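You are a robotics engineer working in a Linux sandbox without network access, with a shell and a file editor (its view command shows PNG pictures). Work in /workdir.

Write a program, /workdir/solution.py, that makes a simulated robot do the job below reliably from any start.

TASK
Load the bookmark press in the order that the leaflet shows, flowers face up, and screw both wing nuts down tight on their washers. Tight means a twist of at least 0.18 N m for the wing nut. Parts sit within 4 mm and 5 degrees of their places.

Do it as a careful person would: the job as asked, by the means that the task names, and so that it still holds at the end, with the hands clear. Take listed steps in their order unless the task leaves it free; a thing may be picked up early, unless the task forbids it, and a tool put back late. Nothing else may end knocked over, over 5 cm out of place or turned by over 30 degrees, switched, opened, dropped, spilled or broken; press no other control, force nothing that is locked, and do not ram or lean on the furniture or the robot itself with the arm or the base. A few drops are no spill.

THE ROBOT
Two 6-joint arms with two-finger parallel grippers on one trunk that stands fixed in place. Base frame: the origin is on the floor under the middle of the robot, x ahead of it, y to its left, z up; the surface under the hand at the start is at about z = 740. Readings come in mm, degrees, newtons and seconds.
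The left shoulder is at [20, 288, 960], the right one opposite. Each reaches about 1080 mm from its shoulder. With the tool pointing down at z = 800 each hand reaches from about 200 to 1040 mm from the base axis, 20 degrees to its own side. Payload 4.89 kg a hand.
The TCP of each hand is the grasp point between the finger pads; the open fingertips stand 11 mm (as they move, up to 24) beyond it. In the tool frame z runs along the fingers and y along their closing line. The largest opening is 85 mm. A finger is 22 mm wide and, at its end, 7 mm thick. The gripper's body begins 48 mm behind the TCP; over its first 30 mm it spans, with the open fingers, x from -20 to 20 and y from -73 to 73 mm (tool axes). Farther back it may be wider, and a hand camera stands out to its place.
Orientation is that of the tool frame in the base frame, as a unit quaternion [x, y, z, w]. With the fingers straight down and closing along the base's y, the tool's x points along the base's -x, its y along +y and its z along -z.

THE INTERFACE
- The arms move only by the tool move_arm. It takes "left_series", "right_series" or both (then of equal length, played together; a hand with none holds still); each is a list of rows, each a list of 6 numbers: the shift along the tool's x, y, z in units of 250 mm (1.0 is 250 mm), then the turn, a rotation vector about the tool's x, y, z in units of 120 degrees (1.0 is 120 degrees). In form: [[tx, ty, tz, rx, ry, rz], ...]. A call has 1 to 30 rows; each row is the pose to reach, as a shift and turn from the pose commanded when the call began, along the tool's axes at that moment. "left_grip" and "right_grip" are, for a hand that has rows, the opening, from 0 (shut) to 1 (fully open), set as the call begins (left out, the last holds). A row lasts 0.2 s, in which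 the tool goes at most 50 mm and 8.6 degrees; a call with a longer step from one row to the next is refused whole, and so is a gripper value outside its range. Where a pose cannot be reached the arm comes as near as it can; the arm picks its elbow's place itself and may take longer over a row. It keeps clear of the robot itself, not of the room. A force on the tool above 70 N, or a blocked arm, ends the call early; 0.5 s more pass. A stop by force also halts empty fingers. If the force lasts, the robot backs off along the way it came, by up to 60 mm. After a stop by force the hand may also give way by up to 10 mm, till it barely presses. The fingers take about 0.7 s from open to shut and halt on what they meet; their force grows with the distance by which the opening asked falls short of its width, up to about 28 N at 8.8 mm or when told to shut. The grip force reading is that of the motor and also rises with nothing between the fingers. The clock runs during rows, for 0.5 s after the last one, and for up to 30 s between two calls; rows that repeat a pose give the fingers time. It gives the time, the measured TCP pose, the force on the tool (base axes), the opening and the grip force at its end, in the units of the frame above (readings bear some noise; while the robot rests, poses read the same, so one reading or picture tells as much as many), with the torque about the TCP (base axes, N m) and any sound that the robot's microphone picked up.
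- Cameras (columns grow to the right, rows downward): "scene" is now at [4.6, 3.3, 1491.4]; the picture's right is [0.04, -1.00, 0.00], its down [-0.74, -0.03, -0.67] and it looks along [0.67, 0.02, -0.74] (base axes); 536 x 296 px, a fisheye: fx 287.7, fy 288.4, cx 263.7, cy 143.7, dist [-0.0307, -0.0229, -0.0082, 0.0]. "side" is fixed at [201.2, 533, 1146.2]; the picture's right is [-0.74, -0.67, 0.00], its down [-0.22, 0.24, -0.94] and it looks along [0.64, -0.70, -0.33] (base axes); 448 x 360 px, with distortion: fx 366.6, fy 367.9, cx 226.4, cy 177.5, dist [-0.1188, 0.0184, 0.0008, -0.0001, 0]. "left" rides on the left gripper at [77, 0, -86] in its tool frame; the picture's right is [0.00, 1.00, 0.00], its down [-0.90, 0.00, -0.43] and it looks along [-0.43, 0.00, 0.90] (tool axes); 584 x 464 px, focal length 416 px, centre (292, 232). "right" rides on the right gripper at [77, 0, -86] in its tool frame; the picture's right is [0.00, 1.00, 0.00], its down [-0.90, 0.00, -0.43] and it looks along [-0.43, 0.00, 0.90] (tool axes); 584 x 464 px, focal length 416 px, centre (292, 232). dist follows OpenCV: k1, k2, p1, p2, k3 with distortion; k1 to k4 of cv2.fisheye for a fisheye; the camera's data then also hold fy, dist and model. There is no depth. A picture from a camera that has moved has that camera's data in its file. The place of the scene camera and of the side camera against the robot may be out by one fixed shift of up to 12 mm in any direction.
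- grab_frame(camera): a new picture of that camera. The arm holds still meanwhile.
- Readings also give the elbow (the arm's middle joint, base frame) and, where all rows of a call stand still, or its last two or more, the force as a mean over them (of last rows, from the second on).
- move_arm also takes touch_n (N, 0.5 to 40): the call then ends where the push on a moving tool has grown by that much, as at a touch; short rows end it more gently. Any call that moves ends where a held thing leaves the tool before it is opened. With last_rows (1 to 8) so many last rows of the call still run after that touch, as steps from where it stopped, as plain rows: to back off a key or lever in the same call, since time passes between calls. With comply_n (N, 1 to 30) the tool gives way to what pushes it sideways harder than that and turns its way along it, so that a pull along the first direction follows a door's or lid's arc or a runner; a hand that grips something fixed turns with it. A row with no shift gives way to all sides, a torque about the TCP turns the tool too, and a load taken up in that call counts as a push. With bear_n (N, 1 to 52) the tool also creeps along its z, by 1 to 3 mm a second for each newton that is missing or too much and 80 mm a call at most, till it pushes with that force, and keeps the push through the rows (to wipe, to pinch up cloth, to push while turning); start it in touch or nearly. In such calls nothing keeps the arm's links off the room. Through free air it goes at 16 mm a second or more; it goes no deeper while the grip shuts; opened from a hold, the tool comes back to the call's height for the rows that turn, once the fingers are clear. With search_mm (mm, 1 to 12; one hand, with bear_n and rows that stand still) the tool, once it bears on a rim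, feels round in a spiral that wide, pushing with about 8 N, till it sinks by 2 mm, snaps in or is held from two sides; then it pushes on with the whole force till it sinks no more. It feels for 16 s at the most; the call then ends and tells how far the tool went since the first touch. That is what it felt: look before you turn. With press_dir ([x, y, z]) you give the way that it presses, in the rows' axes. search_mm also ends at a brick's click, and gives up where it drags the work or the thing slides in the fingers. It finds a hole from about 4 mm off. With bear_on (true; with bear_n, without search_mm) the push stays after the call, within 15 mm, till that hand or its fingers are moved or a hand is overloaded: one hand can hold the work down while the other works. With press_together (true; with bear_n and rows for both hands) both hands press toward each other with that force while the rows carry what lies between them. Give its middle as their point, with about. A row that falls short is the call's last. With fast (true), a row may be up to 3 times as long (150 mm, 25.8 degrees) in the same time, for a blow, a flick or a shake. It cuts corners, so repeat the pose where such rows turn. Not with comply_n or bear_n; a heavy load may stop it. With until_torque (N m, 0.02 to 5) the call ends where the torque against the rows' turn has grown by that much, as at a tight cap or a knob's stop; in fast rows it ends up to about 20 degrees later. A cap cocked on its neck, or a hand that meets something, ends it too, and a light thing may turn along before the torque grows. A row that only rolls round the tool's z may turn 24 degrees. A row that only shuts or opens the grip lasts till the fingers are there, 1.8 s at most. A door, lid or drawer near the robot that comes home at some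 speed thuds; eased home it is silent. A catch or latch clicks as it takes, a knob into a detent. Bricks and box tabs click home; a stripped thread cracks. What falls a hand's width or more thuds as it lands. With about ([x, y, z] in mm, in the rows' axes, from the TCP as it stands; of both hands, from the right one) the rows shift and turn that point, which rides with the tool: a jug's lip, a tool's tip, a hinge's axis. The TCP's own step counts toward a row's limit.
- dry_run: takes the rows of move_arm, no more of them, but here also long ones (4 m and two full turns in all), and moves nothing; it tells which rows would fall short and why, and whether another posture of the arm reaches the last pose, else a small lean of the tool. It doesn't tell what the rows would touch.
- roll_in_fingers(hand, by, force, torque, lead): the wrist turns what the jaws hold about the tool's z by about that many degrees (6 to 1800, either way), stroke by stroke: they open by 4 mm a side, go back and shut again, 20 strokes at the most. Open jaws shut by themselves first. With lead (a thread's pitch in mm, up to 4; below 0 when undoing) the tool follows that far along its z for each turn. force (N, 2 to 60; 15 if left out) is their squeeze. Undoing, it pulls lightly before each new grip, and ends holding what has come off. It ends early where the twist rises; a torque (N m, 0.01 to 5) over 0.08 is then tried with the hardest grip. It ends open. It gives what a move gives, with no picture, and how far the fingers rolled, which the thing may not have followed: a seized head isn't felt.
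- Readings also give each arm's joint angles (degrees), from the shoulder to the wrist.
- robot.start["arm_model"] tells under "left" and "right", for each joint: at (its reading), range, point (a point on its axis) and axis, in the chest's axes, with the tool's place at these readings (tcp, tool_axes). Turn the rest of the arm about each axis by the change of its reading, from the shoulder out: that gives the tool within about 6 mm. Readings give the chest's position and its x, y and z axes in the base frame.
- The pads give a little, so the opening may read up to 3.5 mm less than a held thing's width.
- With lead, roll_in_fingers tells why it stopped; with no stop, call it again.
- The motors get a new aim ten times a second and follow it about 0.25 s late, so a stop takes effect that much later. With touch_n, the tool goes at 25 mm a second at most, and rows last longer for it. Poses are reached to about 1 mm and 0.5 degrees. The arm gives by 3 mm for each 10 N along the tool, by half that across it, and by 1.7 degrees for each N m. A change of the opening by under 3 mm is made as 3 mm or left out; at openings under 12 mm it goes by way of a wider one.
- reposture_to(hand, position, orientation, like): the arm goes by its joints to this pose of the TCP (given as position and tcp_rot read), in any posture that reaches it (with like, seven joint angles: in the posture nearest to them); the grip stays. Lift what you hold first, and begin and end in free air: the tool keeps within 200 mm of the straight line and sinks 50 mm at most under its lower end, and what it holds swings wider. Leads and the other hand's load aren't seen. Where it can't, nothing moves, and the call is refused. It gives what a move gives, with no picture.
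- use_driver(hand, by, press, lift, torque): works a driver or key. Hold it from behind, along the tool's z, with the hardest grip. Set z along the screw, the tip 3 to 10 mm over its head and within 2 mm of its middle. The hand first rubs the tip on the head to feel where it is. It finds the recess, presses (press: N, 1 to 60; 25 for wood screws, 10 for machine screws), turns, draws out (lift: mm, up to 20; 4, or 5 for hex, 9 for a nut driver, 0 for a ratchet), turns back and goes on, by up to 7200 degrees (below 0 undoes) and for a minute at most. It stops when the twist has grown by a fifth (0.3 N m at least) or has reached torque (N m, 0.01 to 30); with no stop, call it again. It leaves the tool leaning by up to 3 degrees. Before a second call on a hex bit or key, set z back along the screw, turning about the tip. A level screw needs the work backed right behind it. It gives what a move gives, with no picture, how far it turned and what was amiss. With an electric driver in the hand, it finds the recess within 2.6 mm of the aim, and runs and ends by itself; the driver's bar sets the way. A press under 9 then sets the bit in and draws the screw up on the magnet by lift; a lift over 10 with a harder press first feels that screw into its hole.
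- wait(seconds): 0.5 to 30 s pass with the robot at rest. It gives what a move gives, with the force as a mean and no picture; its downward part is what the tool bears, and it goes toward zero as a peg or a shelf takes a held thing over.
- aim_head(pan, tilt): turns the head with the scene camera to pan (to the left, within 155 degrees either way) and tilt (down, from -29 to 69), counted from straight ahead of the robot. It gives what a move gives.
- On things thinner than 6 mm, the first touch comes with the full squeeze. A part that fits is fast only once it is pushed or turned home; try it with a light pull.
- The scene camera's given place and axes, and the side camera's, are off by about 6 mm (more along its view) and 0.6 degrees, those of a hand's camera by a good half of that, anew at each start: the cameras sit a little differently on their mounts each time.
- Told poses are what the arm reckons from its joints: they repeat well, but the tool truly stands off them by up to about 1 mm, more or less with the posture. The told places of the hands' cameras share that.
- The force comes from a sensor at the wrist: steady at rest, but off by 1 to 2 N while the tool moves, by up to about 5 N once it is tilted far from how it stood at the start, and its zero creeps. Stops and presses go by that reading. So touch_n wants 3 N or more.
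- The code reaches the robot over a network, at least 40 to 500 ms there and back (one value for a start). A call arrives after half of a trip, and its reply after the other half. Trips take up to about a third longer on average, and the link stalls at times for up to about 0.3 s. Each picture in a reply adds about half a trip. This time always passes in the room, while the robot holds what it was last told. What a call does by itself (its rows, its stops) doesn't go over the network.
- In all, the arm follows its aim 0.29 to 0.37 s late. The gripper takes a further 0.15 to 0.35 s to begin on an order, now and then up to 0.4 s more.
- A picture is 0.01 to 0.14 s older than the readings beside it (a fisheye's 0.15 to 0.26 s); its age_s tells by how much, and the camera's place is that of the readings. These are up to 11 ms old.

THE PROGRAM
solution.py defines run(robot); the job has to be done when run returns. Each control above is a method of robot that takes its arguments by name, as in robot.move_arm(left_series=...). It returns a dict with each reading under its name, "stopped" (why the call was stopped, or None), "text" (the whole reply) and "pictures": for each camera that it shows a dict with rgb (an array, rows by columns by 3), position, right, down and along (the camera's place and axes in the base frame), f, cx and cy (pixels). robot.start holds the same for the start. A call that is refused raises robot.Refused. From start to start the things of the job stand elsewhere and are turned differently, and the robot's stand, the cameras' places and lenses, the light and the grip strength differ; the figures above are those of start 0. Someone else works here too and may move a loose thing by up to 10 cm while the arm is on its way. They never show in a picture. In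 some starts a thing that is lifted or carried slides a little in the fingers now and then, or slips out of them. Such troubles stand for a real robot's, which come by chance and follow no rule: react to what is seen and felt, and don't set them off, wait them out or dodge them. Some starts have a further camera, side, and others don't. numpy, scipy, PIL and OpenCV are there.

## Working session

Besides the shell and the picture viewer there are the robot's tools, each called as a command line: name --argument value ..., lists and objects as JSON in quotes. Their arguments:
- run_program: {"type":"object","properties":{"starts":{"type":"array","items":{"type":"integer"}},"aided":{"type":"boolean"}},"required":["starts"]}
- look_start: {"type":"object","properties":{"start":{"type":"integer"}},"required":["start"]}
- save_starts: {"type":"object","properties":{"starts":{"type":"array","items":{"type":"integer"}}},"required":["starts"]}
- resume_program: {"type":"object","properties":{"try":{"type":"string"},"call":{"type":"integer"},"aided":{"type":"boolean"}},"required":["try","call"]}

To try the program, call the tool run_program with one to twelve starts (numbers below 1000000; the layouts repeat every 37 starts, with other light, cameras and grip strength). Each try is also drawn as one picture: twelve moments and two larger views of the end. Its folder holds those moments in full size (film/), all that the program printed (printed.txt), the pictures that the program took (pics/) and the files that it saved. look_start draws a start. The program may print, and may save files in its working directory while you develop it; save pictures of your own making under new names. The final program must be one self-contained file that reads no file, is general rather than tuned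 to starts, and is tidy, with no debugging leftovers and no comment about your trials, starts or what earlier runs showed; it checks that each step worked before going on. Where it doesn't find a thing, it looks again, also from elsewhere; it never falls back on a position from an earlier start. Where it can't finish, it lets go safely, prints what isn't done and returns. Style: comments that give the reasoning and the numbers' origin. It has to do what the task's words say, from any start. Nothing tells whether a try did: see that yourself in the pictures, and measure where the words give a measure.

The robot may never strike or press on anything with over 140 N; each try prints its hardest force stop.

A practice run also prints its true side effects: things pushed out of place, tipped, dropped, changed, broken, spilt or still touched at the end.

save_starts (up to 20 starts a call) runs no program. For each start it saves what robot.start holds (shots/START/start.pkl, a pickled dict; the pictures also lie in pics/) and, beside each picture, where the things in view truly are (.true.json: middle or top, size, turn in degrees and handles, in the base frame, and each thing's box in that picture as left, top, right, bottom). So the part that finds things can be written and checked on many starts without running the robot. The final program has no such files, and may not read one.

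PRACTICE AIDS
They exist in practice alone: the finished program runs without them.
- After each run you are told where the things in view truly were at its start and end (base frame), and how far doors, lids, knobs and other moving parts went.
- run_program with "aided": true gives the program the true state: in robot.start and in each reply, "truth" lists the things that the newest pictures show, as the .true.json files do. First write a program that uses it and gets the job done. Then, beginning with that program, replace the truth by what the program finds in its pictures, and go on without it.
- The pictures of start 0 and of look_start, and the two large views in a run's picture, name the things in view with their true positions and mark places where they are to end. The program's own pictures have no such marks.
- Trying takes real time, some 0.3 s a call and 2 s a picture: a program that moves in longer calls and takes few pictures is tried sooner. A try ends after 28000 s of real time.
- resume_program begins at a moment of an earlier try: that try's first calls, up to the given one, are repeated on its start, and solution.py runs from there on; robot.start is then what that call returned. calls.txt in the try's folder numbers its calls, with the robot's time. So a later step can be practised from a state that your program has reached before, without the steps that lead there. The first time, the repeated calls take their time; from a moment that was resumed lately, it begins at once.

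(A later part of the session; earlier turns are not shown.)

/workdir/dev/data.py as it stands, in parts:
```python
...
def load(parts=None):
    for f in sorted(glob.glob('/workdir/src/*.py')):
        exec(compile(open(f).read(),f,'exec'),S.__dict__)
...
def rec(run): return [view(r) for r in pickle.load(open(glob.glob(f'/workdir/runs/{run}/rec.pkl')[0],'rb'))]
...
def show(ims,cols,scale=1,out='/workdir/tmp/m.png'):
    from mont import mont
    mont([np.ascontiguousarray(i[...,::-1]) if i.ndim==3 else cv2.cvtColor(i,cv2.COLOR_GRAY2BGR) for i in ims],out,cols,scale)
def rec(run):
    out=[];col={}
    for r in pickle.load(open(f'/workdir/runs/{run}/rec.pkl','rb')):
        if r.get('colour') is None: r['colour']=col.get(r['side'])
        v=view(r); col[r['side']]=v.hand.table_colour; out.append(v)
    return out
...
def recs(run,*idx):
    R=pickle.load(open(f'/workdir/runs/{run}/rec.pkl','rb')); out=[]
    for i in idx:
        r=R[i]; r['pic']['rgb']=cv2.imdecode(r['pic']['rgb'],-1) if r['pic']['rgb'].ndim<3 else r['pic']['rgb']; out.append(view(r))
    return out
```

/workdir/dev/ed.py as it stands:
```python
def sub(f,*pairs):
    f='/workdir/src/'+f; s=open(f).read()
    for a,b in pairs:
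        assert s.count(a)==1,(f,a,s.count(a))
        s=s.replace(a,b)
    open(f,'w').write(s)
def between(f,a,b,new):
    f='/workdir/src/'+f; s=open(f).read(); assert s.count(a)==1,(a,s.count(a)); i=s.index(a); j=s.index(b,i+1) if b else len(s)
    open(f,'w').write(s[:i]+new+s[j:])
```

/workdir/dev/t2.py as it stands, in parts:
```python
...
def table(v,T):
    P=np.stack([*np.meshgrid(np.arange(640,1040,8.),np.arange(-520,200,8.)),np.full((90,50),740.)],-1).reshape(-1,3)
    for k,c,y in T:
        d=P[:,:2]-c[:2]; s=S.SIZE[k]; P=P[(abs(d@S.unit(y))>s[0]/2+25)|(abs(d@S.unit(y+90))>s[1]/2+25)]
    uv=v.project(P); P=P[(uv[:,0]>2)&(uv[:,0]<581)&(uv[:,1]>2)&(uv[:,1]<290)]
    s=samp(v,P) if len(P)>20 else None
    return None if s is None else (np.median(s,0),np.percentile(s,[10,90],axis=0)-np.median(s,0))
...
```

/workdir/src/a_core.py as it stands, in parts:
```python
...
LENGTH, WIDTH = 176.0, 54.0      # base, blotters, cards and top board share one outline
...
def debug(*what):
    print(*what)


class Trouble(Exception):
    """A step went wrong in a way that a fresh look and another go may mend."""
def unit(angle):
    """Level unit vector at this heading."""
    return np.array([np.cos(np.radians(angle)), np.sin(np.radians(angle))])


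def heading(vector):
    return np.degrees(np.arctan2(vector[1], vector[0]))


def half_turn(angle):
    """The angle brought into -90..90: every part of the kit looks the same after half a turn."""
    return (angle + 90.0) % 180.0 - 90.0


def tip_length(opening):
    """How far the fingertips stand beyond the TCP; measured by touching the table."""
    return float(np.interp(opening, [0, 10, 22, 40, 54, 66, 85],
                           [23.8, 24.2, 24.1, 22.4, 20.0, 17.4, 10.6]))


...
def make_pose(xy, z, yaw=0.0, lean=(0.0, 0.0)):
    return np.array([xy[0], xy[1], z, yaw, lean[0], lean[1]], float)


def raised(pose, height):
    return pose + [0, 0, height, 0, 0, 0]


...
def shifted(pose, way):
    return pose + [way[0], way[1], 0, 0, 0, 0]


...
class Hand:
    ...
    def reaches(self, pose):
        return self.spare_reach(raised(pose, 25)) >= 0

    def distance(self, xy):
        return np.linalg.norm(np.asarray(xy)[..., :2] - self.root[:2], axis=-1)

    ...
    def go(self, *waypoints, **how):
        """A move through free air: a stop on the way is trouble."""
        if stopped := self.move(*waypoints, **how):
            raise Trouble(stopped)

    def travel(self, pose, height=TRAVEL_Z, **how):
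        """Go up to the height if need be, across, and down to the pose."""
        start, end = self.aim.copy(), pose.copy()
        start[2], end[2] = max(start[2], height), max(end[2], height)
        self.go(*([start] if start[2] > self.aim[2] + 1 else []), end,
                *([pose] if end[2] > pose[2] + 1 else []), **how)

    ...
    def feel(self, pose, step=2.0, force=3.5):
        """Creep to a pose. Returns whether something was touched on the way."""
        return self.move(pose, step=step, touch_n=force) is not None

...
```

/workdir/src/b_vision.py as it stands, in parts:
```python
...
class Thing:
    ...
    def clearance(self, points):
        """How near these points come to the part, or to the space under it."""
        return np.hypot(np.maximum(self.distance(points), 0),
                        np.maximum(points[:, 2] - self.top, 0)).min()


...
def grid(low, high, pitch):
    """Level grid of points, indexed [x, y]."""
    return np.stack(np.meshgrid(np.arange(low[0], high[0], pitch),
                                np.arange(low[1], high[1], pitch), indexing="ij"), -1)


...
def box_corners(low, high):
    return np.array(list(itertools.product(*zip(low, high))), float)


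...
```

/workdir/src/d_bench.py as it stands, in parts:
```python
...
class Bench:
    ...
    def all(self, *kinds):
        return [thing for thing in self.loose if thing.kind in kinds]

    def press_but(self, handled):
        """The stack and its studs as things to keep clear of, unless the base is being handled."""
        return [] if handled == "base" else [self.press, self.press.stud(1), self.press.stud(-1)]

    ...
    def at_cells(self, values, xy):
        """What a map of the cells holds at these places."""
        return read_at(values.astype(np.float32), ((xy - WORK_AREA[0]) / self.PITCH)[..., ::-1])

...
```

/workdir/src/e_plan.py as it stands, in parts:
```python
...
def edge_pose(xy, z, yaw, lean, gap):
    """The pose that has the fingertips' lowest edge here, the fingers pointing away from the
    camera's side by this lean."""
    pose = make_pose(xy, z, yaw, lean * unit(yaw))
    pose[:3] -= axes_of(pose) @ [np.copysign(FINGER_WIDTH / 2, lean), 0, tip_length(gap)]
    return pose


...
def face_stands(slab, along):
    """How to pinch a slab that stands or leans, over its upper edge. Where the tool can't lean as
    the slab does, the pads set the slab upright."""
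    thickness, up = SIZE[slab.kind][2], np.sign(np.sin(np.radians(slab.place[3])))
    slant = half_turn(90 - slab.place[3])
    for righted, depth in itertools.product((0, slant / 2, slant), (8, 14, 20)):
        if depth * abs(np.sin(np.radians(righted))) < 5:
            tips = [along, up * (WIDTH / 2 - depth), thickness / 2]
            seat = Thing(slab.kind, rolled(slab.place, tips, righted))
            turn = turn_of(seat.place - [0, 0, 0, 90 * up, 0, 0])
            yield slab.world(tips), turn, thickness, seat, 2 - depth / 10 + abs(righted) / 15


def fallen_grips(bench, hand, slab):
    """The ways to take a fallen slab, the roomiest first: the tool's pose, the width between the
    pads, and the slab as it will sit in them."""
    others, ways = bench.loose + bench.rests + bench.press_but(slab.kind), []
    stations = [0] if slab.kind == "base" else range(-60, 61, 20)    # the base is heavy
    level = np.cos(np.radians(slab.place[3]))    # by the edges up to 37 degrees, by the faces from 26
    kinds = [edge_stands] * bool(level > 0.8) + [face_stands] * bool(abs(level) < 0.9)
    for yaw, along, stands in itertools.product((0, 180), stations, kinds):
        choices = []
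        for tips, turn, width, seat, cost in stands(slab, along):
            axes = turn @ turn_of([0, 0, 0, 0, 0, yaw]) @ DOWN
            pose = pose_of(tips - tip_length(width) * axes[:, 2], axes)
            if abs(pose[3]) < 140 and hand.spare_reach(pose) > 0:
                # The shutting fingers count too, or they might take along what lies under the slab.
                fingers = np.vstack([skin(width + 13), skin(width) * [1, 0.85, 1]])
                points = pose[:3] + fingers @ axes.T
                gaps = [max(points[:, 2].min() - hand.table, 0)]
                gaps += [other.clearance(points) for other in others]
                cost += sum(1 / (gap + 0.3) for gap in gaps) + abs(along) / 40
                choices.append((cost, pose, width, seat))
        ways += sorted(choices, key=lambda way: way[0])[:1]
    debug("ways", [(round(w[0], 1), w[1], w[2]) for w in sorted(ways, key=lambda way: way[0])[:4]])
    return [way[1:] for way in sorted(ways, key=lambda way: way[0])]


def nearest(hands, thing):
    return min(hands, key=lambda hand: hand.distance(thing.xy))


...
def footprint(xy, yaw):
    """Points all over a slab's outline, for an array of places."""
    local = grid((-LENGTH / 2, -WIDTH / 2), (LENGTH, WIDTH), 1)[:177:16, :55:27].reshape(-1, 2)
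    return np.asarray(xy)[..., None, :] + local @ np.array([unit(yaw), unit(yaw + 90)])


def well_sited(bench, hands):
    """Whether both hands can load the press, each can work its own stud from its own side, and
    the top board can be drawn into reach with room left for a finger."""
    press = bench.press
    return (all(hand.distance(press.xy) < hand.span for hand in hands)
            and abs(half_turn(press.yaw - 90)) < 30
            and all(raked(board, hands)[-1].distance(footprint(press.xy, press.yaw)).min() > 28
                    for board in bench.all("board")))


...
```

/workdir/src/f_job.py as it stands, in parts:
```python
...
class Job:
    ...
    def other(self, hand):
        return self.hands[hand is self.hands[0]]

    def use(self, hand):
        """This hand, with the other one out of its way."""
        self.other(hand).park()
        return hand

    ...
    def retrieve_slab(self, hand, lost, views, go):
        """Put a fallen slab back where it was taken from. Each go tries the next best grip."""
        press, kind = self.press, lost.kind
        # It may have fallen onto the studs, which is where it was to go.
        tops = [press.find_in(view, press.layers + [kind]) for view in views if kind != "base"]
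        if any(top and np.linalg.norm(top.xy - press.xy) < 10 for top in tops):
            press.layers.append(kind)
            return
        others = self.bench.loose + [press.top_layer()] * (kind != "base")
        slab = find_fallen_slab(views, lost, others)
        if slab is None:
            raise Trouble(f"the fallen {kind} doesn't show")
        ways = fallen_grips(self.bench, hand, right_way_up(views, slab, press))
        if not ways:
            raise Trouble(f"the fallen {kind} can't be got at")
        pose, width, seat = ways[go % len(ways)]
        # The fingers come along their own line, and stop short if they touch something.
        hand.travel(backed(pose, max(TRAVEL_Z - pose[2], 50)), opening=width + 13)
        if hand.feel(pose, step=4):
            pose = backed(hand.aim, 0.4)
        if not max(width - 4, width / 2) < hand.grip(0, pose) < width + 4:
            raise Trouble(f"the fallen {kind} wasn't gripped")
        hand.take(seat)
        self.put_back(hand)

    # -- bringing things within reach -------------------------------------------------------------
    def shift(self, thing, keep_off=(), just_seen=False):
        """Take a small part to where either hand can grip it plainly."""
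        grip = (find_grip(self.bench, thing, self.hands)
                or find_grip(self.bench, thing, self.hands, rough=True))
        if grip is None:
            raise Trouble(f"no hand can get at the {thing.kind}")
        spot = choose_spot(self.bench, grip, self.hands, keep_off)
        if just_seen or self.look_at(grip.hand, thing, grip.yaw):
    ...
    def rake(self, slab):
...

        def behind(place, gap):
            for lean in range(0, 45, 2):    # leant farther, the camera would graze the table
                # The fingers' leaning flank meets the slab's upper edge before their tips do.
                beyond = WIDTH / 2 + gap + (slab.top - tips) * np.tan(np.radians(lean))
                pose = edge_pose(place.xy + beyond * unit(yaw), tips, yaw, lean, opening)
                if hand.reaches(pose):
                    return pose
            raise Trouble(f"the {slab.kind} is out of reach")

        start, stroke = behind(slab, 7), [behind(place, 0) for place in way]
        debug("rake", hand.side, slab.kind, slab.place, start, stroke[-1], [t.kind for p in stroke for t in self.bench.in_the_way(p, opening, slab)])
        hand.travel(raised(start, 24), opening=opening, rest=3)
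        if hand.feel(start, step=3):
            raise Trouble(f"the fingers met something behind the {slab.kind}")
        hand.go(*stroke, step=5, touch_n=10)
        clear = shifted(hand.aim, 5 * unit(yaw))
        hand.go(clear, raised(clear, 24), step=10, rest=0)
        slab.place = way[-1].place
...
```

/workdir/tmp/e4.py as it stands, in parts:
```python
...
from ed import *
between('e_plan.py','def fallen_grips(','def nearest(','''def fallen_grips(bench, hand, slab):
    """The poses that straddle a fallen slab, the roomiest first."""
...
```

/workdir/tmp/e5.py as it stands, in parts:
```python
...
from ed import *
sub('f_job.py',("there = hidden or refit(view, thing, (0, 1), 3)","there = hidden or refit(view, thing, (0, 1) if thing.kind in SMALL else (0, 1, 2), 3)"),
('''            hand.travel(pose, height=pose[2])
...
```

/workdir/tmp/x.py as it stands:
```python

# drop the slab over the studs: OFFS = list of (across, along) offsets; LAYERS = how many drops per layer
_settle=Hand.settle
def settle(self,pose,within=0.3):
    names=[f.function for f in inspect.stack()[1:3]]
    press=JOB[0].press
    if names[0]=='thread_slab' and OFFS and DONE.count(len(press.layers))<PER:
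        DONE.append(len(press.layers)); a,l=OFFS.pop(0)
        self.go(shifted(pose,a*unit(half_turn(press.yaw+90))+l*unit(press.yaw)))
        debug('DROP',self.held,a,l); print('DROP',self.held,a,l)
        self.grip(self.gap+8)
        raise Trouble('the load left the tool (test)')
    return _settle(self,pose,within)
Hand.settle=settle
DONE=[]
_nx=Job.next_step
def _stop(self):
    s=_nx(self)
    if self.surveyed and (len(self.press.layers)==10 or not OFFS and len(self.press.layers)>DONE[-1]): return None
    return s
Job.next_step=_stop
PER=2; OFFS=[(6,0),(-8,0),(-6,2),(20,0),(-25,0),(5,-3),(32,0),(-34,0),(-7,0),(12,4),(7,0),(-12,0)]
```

```bash
cd /workdir; grep -A1 "feel<retr\|grip<retr\|ways" runs/036_start143/log.txt | grep -v "^--\|travel" | cut -c1-230 | head -60; grep ">> fallen \[ " runs/036_start143/log.txt;  cat > tmp/v.py <<'E'
import sys; sys.path.insert(0,'dev')
from data import *
R=pickle.load(open('runs/036_start143/rec.pkl','rb')); idx=[i for i,r in enumerate(R) if r['name']=='retrieve']
a=recs('036_start143',*idx[:3],*idx[-3:])
show([v.rgb for v in a],3,0.8)
E
python tmp/v.py
```

```text
   >> ways [(3.7, array([ 720.12, -161.87,  775.74,   70.35,   58.14,  -16.93]), 3.9), (3.7, array([ 720.12, -161.87,  775.74, -109.65,   58.14,  -16.93]), 3.9), (4.2, array([ 713.97, -180.87,  774.71,   70.35,   58.14,  -16.93]),
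#27 feel<retrieve_slab<retrieve move_arm {'left_series': '30 rows to [0.0, 0.0, 118.6, -0.0, 0.0, 0.0]', 'touch_n': 3.5}
   t=378.5 p=[ 657.2 -143.7  812.3   70.4   58.2  -16.9] F=[-0.6, 0.1, 0.0] T=[-0.04, -0.04, 0.11] gap=16.7 
#28 feel<retrieve_slab<retrieve move_arm {'left_series': '21 rows to [-0.0, -0.1, 75.1, -0.0, 0.0, 0.0]', 'touch_n': 3.5}
   t=381.5 p=[ 689.3 -153.   794.6   70.3   58.2  -16.9] F=[0.6, -0.2, 1.9] T=[-0.08, 0.03, 0.04] gap=16.7 NOTE ["stopped in row 12 (left hand): the force on the tool changed by as much as was asked; the commanded pose now lies on
#29 grip<retrieve_slab<retrieve move_arm {'left_series': '6 rows to [-0.0, 0.0, -0.8, 0.0, 0.0, 0.0]', 'left_grip': 0.0}
   t=383.9 p=[ 688.2 -153.1  794.6   70.3   58.2  -16.9] F=[-0.2, 0.0, 0.7] T=[0.01, 0.07, 0.09] gap=0.0 
   >> ways [(3.7, array([ 720.33, -161.7 ,  775.08,   70.21,   58.58,  -17.75]), 3.9), (3.7, array([ 720.33, -161.7 ,  775.08, -109.79,   58.58,  -17.75]), 3.9), (4.2, array([ 714.06, -180.68,  774.18,   70.21,   58.58,  -17.75]),
#40 feel<retrieve_slab<retrieve move_arm {'left_series': '30 rows to [0.1, 0.0, 119.6, -0.0, 0.0, 0.0]', 'touch_n': 3.5}
   t=422.2 p=[ 653.8 -141.4  813.5 -109.7   58.3  -18. ] F=[-0.4, 0.0, 0.2] T=[-0.02, 0.0, 0.09] gap=16.3 
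#41 feel<retrieve_slab<retrieve move_arm {'left_series': '22 rows to [0.0, 0.0, 79.6, -0.0, 0.1, 0.1]', 'touch_n': 3.5}
   t=425.4 p=[ 689.2 -152.4  794.  -109.8   58.4  -18. ] F=[-0.1, -0.8, 1.8] T=[-0.03, -0.02, 0.11] gap=16.0 NOTE ["stopped in row 13 (left hand): the force on the tool changed by as much as was asked; the commanded pose now lies 
#42 grip<retrieve_slab<retrieve move_arm {'left_series': '6 rows to [0.0, -0.0, -0.8, 0.0, 0.0, 0.0]', 'left_grip': 0.0}
   t=427.7 p=[ 687.9 -152.3  794.1 -109.8   58.4  -18. ] F=[-0.1, 0.1, -0.2] T=[-0.02, -0.03, 0.07] gap=0.0 
   >> ways [(3.7, array([ 721.49, -161.65,  774.38,   70.2 ,   59.5 ,  -18.35]), 3.9), (3.8, array([ 721.49, -161.65,  774.38, -109.8 ,   59.5 ,  -18.35]), 3.9), (4.2, array([ 715.19, -180.62,  773.55,   70.2 ,   59.5 ,  -18.35]),
#52 feel<retrieve_slab<retrieve move_arm {'left_series': '30 rows to [0.0, -0.0, 118.5, -0.0, 0.0, 0.0]', 'touch_n': 3.5}
   t=457.4 p=[ 638.7 -157.8  815.7   70.4   59.7  -18.2] F=[-0.8, 0.3, 0.5] T=[-0.04, 0.02, 0.09] gap=16.3 
#53 feel<retrieve_slab<retrieve move_arm {'left_series': '25 rows to [-0.1, 0.1, 90.7, -0.0, 0.1, 0.0]', 'touch_n': 3.5}
   t=460.9 p=[ 679.3 -170.   794.    70.4   59.7  -18.3] F=[0.1, -0.1, 1.5] T=[-0.01, 0.04, 0.09] gap=16.0 NOTE ["stopped in row 15 (left hand): the force on the tool changed by as much as was asked; the commanded pose now lies on
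#54 grip<retrieve_slab<retrieve move_arm {'left_series': '6 rows to [-0.0, 0.0, -0.9, 0.0, 0.0, 0.0]', 'left_grip': 0.0}
   t=463.3 p=[ 677.8 -169.8  793.9   70.4   59.7  -18.2] F=[-0.2, 0.3, 0.2] T=[-0.04, 0.03, 0.04] gap=0.0 
   >> ways [(3.7, array([ 722.45, -162.17,  774.84,   70.27,   58.74,  -17.93]), 3.9), (3.8, array([ 722.45, -162.17,  774.84, -109.73,   58.74,  -17.93]), 3.9), (4.2, array([ 716.18, -181.14,  774.  ,   70.27,   58.74,  -17.93]),
#65 feel<retrieve_slab<retrieve move_arm {'left_series': '30 rows to [-0.1, 0.0, 119.2, -0.0, -0.0, -0.0]', 'touch_n': 3.5}
   t=501.8 p=[ 646.2 -159.8  813.9 -109.5   58.8  -17.7] F=[-0.5, 0.6, 0.7] T=[-0.06, 0.07, 0.03] gap=16.7 
#66 feel<retrieve_slab<retrieve move_arm {'left_series': '23 rows to [-0.1, 0.0, 83.4, -0.0, -0.1, 0.0]', 'touch_n': 3.5}
   t=505.1 p=[ 682.  -171.   794.2 -109.7   58.8  -17.9] F=[0.7, -0.2, 1.9] T=[-0.05, 0.01, 0.06] gap=16.3 NOTE ["stopped in row 13 (left hand): the force on the tool changed by as much as was asked; the commanded pose now lies on
#67 grip<retrieve_slab<retrieve move_arm {'left_series': '6 rows to [-0.0, -0.0, -0.8, 0.0, 0.0, 0.0]', 'left_grip': 0.0}
   t=507.4 p=[ 681.1 -170.2  793.7 -109.5   58.8  -17.8] F=[-0.4, 0.2, 0.1] T=[-0.03, -0.02, 0.07] gap=0.0 
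   >> ways [(3.7, array([ 724.6 , -162.88,  777.43,   70.32,   55.86,  -17.15]), 3.9), (3.7, array([ 724.6 , -162.88,  777.43, -109.68,   55.86,  -17.15]), 3.9), (4.2, array([ 718.28, -181.84,  776.66,   70.32,   55.86,  -17.15]),
#78 feel<retrieve_slab<retrieve move_arm {'left_series': '30 rows to [-0.1, -0.1, 118.2, 0.0, -0.0, 0.0]', 'touch_n': 3.5}
   t=542.4 p=[ 682.9 -129.1  809.1 -109.6   56.   -17.1] F=[-0.5, 0.6, 0.1] T=[-0.07, -0.03, 0.03] gap=16.3 
#79 feel<retrieve_slab<retrieve move_arm {'left_series': '17 rows to [-0.1, -0.0, 59.1, 0.0, -0.0, 0.0]', 'touch_n': 3.5}
   t=545.0 p=[ 708.  -137.   794.4 -109.6   56.1  -17. ] F=[0.5, 0.2, 1.5] T=[-0.06, 0.0, 0.04] gap=16.3 NOTE ["stopped in row 10 (left hand): the force on the tool changed by as much as was asked; the commanded pose now lies on t
#80 grip<retrieve_slab<retrieve move_arm {'left_series': '6 rows to [0.0, 0.0, -0.8, 0.0, 0.0, 0.0]', 'left_grip': 0.0}
   t=547.4 p=[ 706.5 -136.9  794.1 -109.6   56.1  -17. ] F=[-0.4, 0.2, 0.2] T=[-0.01, 0.0, 0.06] gap=0.0 
   >> ways [(3.7, array([ 725.5 , -163.7 ,  777.09,   70.26,   55.75,  -16.87]), 3.9), (3.7, array([ 725.5 , -163.7 ,  777.09, -109.74,   55.75,  -16.87]), 3.9), (4.1, array([ 719.2 , -182.66,  776.23,   70.26,   55.75,  -16.87]),
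#144 feel<retrieve_slab<retrieve move_arm {'left_series': '30 rows to [0.0, 0.1, 119.4, -0.0, 0.0, -0.0]', 'touch_n': 3.5}
   t=697.5 p=[ 692.8 -112.6  808.6 -109.9   55.7  -16.8] F=[-0.4, 0.5, 0.4] T=[-0.07, 0.04, 0.03] gap=17.3 
#145 feel<retrieve_slab<retrieve move_arm {'left_series': '16 rows to [0.1, -0.1, 55.7, -0.0, -0.0, -0.1]', 'touch_n': 3.5}
   t=699.9 p=[ 715.9 -118.7  795.  -109.9   55.8  -16.8] F=[0.1, 0.3, 1.6] T=[-0.05, -0.01, 0.05] gap=17.3 NOTE ["stopped in row 9 (left hand): the force on the tool changed by as much as was asked; the commanded pose now lies on 
#146 grip<retrieve_slab<retrieve move_arm {'left_series': '6 rows to [-0.0, -0.0, -0.8, 0.0, 0.0, 0.0]', 'left_grip': 0.0}
   t=702.2 p=[ 714.7 -118.7  794.1 -109.9   55.8  -16.8] F=[-0.3, 0.2, 0.0] T=[-0.04, -0.02, 0.08] gap=0.0 
   >> ways [(3.6, array([ 725.48, -164.07,  778.04,   70.43,   55.3 ,  -16.57]), 3.9), (3.6, array([ 725.48, -164.07,  778.04, -109.57,   55.3 ,  -16.57]), 3.9), (4.1, array([ 719.23, -183.05,  777.19,   70.43,   55.3 ,  -16.57]),
#156 feel<retrieve_slab<retrieve move_arm {'left_series': '30 rows to [0.1, 0.0, 119.3, -0.0, 0.0, 0.0]', 'touch_n': 3.5}
   t=733.8 p=[ 696.4 -113.6  807.2   70.6   55.3  -16.5] F=[-1.0, 0.4, 0.3] T=[-0.07, -0.05, 0.07] gap=16.7 
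#157 feel<retrieve_slab<retrieve move_arm {'left_series': '15 rows to [0.0, -0.0, 51.6, -0.0, 0.0, 0.0]', 'touch_n': 3.5}
   t=736.1 p=[ 717.  -120.   794.6   70.6   55.4  -16.6] F=[0.8, -0.1, 2.1] T=[-0.04, 0.02, 0.07] gap=16.3 NOTE ["stopped in row 9 (left hand): the force on the tool changed by as much as was asked; the commanded pose now lies on 
#158 grip<retrieve_slab<retrieve move_arm {'left_series': '6 rows to [0.0, 0.0, -0.8, 0.0, 0.0, 0.0]', 'left_grip': 0.0}
   t=738.5 p=[ 715.4 -119.7  793.8   70.5   55.5  -16.6] F=[-0.5, 0.4, 0.0] T=[-0.06, -0.04, 0.03] gap=0.0 
   >> ways [(3.6, array([ 726.73, -164.82,  778.72,   70.35,   54.35,  -16.21]), 3.9), (3.6, array([ 726.73, -164.82,  778.72, -109.65,   54.35,  -16.21]), 3.9), (4.1, array([ 720.47, -183.79,  777.83,   70.35,   54.35,  -16.21]),
#169 feel<retrieve_slab<retrieve move_arm {'left_series': '30 rows to [-0.1, -0.1, 119.6, 0.0, -0.0, -0.0]', 'touch_n': 3.5}
   t=772.5 p=[ 672.8 -190.1  805.8   70.1   54.1  -16.3] F=[-0.6, 0.5, 0.1] T=[-0.1, -0.01, 0.03] gap=16.7 
#170 feel<retrieve_slab<retrieve move_arm {'left_series': '15 rows to [0.1, 0.0, 51.9, 0.0, -0.0, -0.1]', 'touch_n': 3.5}
   t=774.6 p=[ 690.5 -195.4  795.    70.2   54.2  -16.5] F=[0.1, 0.0, 1.6] T=[-0.09, -0.03, 0.04] gap=16.7 NOTE ["stopped in row 8 (left hand): the force on the tool changed by as much as was asked; the commanded pose now lies on 
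#171 grip<retrieve_slab<retrieve move_arm {'left_series': '6 rows to [-0.0, -0.0, -0.7, 0.0, 0.0, 0.0]', 'left_grip': 0.0}
   t=777.0 p=[ 689.3 -195.2  793.8   70.    54.2  -16.4] F=[-0.2, 0.5, 0.3] T=[-0.05, 0.02, 0.02] gap=0.0 
   >> ways [(3.6, array([ 726.92, -164.85,  778.73,   70.46,   54.27,  -16.52]), 3.9), (3.6, array([ 726.92, -164.85,  778.73, -109.54,   54.27,  -16.52]), 3.9), (4.1, array([ 720.62, -183.82,  777.97,   70.46,   54.27,  -16.52]),
#182 feel<retrieve_slab<retrieve move_arm {'left_series': '30 rows to [0.0, 0.1, 119.3, -0.0, -0.0, 0.0]', 'touch_n': 3.5}
   t=814.3 p=[ 673.  -189.9  805.5 -109.3   54.3  -16.3] F=[-1.0, 0.2, 0.0] T=[-0.08, -0.06, 0.07] gap=16.7 
#183 feel<retrieve_slab<retrieve move_arm {'left_series': '15 rows to [-0.1, 0.1, 51.7, -0.0, -0.1, 0.0]', 'touch_n': 3.5}
   >> fallen [ 745.11 -169.03  758.83  -29.49    2.97 -107.92] card False
   >> fallen [ 745.42 -169.2   758.46  -28.82    2.57 -108.27] card False
   >> fallen [ 746.83 -169.37  758.24  -27.76    2.36 -108.38] card False
   >> fallen [ 747.59 -169.74  758.32  -28.61    2.42 -108.29] card False
   >> fallen [ 748.87 -170.24  759.57  -31.59    2.23 -108.44] card False
   >> fallen [ 749.74 -170.93  759.14  -31.79    2.47 -108.37] card False
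   >> fallen [ 749.58 -171.19  759.87  -32.31    2.44 -108.22] base False
   >> fallen [ 750.53 -171.81  760.1   -33.33    2.54 -108.28] base False
   >> fallen [ 750.68 -171.99  760.12  -33.3     2.18 -108.36] card False
   >> fallen [ 751.5  -172.14  759.85  -33.15    2.14 -108.48] card False
   >> fallen [ 752.33 -173.12  760.24  -34.35    2.52 -108.54] base False
   >> fallen [ 763.01 -176.5   775.81  -59.63   -0.01 -109.67] card False
   >> fallen [ 766.78 -177.79  768.76  -64.38    0.8  -109.21] base False
   >> fallen [ 688.82 -155.87  756.58   36.81    0.09 -102.93] card False
   >> fallen [ 690.54 -156.27  756.92   36.9     0.03 -102.58] card False
   >> fallen [ 690.58 -156.34  756.96   37.      0.13 -102.57] card False
```

View /workdir/tmp/m.png

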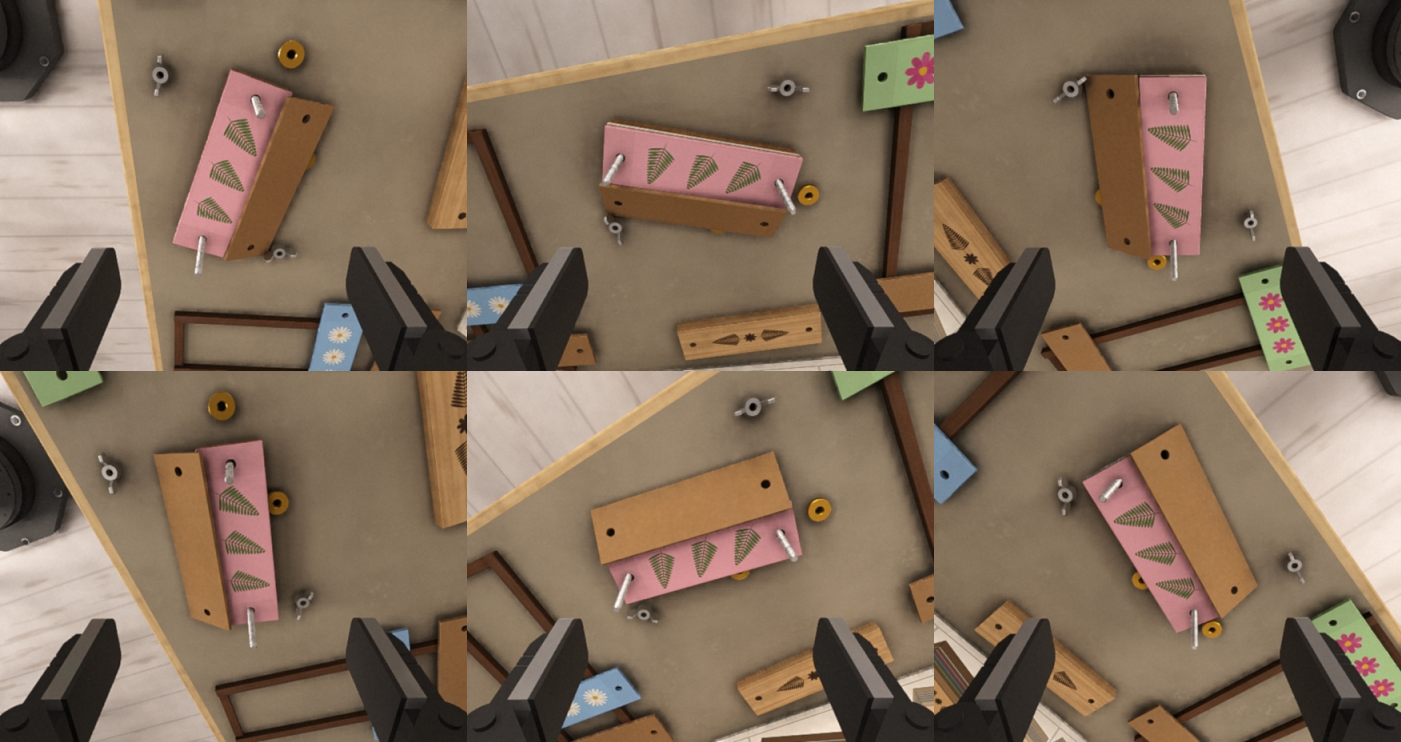

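```bash
cd /workdir; python - <<'E'
import sys; sys.path.insert(0,'dev')
from ed import *
sub('e_plan.py',
("(8, 14, 20)):","(5, 8, 14, 20)):"),
("""    level = np.cos(np.radians(slab.place[3]))    # by the edges up to 37 degrees, by the faces from 26
""","""    # By the edges up to a roll of 37 degrees, by the faces from 26 on.
    level = np.cos(np.radians(slab.place[3]))
"""),
("""                # The shutting fingers count too, or they might take along what lies under the slab.
""","""                # The shutting fingers count too, or they might take along what lies underneath.
"""),
("""                choices.append((cost, pose, width, seat))
""","""                # A near miss is worth a try, but not a way that runs into the press or the table.
                if points[:, 2].min() > hand.table - 2 and all(
                        other.clearance(points + [0, 0, 2]) for other in bench.press_but(slab.kind)):
                    choices.append((cost, pose, width, seat))
"""),
("""def well_sited(""","""def choose_drag(bench, slab, hands):
    \"\"\"The shortest way to slide a slab on the table so that a hand can grip it plainly.\"\"\"
    room = bench.room(bench.loose + [bench.press])
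    axes = np.array([unit(slab.yaw), unit(slab.yaw + 90)])
    ways = grid((-60, -45), (61, 46), 5).reshape(-1, 2) @ axes
    places = slab.xy + ways
    fingers = places[:, None] + box_corners((-11, -37), (11, 37)) @ axes
    beyond = np.min([hand.distance(places) - hand.span for hand in hands], 0)
    cost = (np.linalg.norm(ways, axis=1) / 20 + np.maximum(beyond + 5, 0) / 3
            + np.maximum(14 - bench.at_cells(room, fingers), 0).mean(1)
            + np.maximum(6 - bench.at_cells(room, footprint(places, slab.yaw)), 0).mean(1) * 5)
    return ways[cost.argmin()]


def well_sited("""))
sub('f_job.py',
("""        if not ways:
            raise Trouble(f"the fallen {kind} can't be got at")
""","""        if not ways:
            if self.work_free(slab):
                raise Trouble(f"the fallen {kind} had to be worked free first")
            return
"""),
("""    # -- bringing things within reach""","""    def work_free(self, slab):
        \"\"\"Move a fallen slab that the fingers can't get round with their tips alone. Returns
        whether there was anything to do.\"\"\"
        press, hand, opening = self.press, nearest(self.hands, slab), 40
        lengthwise = unit(press.yaw) @ (slab.xy - press.xy)
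        if abs(half_turn(slab.place[3])) > 10 and press.distance(slab.xy) < WIDTH / 2:
            # It leans on the press. Swept off from between the studs, it falls flat.
            start = press.xy + np.clip(lengthwise, -35, 35) * unit(press.yaw)
            out = heading(slab.xy - press.xy - lengthwise * unit(press.yaw))
            pose = make_pose(start, press.top + 1.2 + tip_length(opening), half_turn(out))
            self.use(hand).travel(raised(pose, 50), opening=opening)
            if not hand.feel(pose, step=4):
                hand.go(shifted(pose, (WIDTH / 2 + 14) * unit(out)), step=4, touch_n=10)
                hand.feel(raised(hand.aim, hand.table + 6 - press.top), step=4, force=6)
        else:
            way = choose_drag(self.bench, slab, self.hands)
            debug("drag", way)
            if not way.any():
                return False
            yaw = half_turn(slab.yaw + 90)
            pose = hand.leaning(lambda lean: edge_pose(slab.xy, hand.table, yaw, lean, opening), way)
            self.use(hand).travel(raised(pose, 60), opening=opening)
            hand.feel(pose, step=3)
            # The arm gives by 0.3 mm a newton, so this pushes with some 7 N. The pads hold better
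            # on the slab than the slab does on the table.
            pose = raised(hand.aim, -1.5)
            hand.go(pose, shifted(pose, way), step=4)
        hand.go(raised(hand.aim, 60), step=15, rest=0)
        return True

    # -- bringing things within reach"""))
between('f_job.py',"        def behind(place, gap):","        start, stroke =",'''        def behind(place, gap):
            # The fingers' leaning flank meets the slab's upper edge before their tips do.
            return hand.leaning(lambda lean: edge_pose(place.xy + unit(yaw) * (
                WIDTH / 2 + gap + (slab.top - tips) * np.tan(np.radians(lean))
            ), tips, yaw, lean, opening))

''')
sub('a_core.py',("""    def distance(self, xy):""","""    def leaning(self, pose_at, way=(0, 0)):
        \"\"\"Of the poses that a function gives for each lean, the most upright that is in reach, at
        both ends of this way. Leant by over 44 degrees, the camera would graze the table.\"\"\"
        for pose in map(pose_at, range(0, 45, 2)):
            if self.reaches(pose) and self.reaches(shifted(pose, way)):
                return pose
        raise Trouble(f"it is out of the {self.side} hand's reach")

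    def distance(self, xy):"""))
E
python dev/final.py | head -1;  dev/mk.sh tmp/x.py 033_start143 170
```

```text
2088 lines; long: [566, 1004, 1352, 1779]
```

resume_program --try "033_start143" --call 170

```text
start 143: the program ran to its end; ended at 1236 s after 371 calls; force stops 1, the hardest at 70 N; side effects: none; picture: runs/037_start143/film.png
truly, at the start (base frame, mm): press base middle [848.0, -149.0, 781.0], turned -83.0 degrees; white blotter middle [822.0, 87.0, 751.0], turned -89.0 degrees; cover card middle [907.0, 87.0, 751.0], turned -91.0 degrees; pink blotter middle [668.0, -401.0, 751.0], turned -96.0 degrees; cover card middle [753.0, -408.0, 751.0], turned -94.0 degrees; blue blotter middle [837.0, -415.0, 751.0], turned -94.0 degrees; cover card middle [922.0, -422.0, 751.0], turned -96.0 degrees; green blotter middle [652.0, 86.0, 751.0], turned -91.0 degrees; cover card middle [737.0, 87.0, 751.0], turned -89.0 degrees; top board middle [942.0, -131.0, 747.0], turned -89.0 degrees; thick washer middle [758.0, -50.0, 743.0], turned 81.0 degrees; thick washer middle [777.0, -145.0, 743.0], turned -76.0 degrees; wing nut middle [758.0, -253.0, 749.0], turned 13.0 degrees; wing nut middle [646.0, -65.0, 749.0], turned -101.0 degrees; batten rest middle [784.0, 87.0, 744.0], turned -90.0 degrees; batten rest middle [800.0, -412.0, 744.0], turned -95.0 degrees
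truly, at the end (base frame, mm): press base middle [712.0, -155.0, 781.0], turned -113.0 degrees; white blotter middle [712.0, -155.0, 758.0], turned -113.0 degrees; cover card middle [907.0, 87.0, 751.0], turned -91.0 degrees; pink blotter middle [713.0, -156.0, 766.0], turned -113.0 degrees; cover card middle [713.0, -155.0, 762.0], turned -113.0 degrees; blue blotter middle [837.0, -415.0, 751.0], turned -94.0 degrees; cover card middle [922.0, -422.0, 751.0], turned -96.0 degrees; green blotter middle [652.0, 86.0, 751.0], turned -91.0 degrees; cover card middle [669.0, -69.0, 742.0], turned -111.0 degrees; top board middle [942.0, -131.0, 747.0], turned -89.0 degrees; thick washer middle [758.0, -50.0, 743.0], turned 81.0 degrees; thick washer middle [779.0, -145.0, 743.0], turned -76.0 degrees; wing nut middle [774.0, -257.0, 749.0], turned 26.0 degrees; wing nut middle [783.0, -9.0, 749.0], turned -32.0 degrees; viola seed tin middle [758.0, -600.0, 748.0], turned -82.0 degrees; batten rest middle [800.0, -412.0, 744.0], turned -95.0 degrees
DROP card 6 0
While trying to put on layer 4 (card): the load left the tool (test)
While trying to look over the table: the fallen card wasn't gripped
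While trying to look over the table: the fallen card had to be worked free first
While trying to look over the table: the fallen card had to be worked free first
While trying to look over the table: the fallen card had to be worked free first
DROP card -8 0
While trying to put on layer 4 (card): the load left the tool (test)
While trying to look over the table: the fallen card wasn't gripped
While trying to look over the table: the fallen card wasn't gripped
While trying to look over the table: the fallen card had to be worked free first
While trying to look over the table: the fallen card had to be worked free first
While trying to look over the table: the fallen card had to be worked free first
While trying to look over the table: the fallen card hasn't turned up
While trying to look over the table: the fallen card wasn't gripped
While trying to look over the table: the fallen card had to be worked free first
While trying to look over the table: the fallen card had to be worked free first
While trying to look over the table: the fallen card wasn't gripped
While trying to look over the table: the fallen card wasn't gripped
While trying to put on layer 4 (card): the fingers met something beside the card
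Not done: put on card, put on blue, put on card, put on green, put on card, put on board, put on a washer, put on a wing nut, tighten it, put on a washer, put on a wing nut, tighten it
end pink {1: [], -1: []}
```

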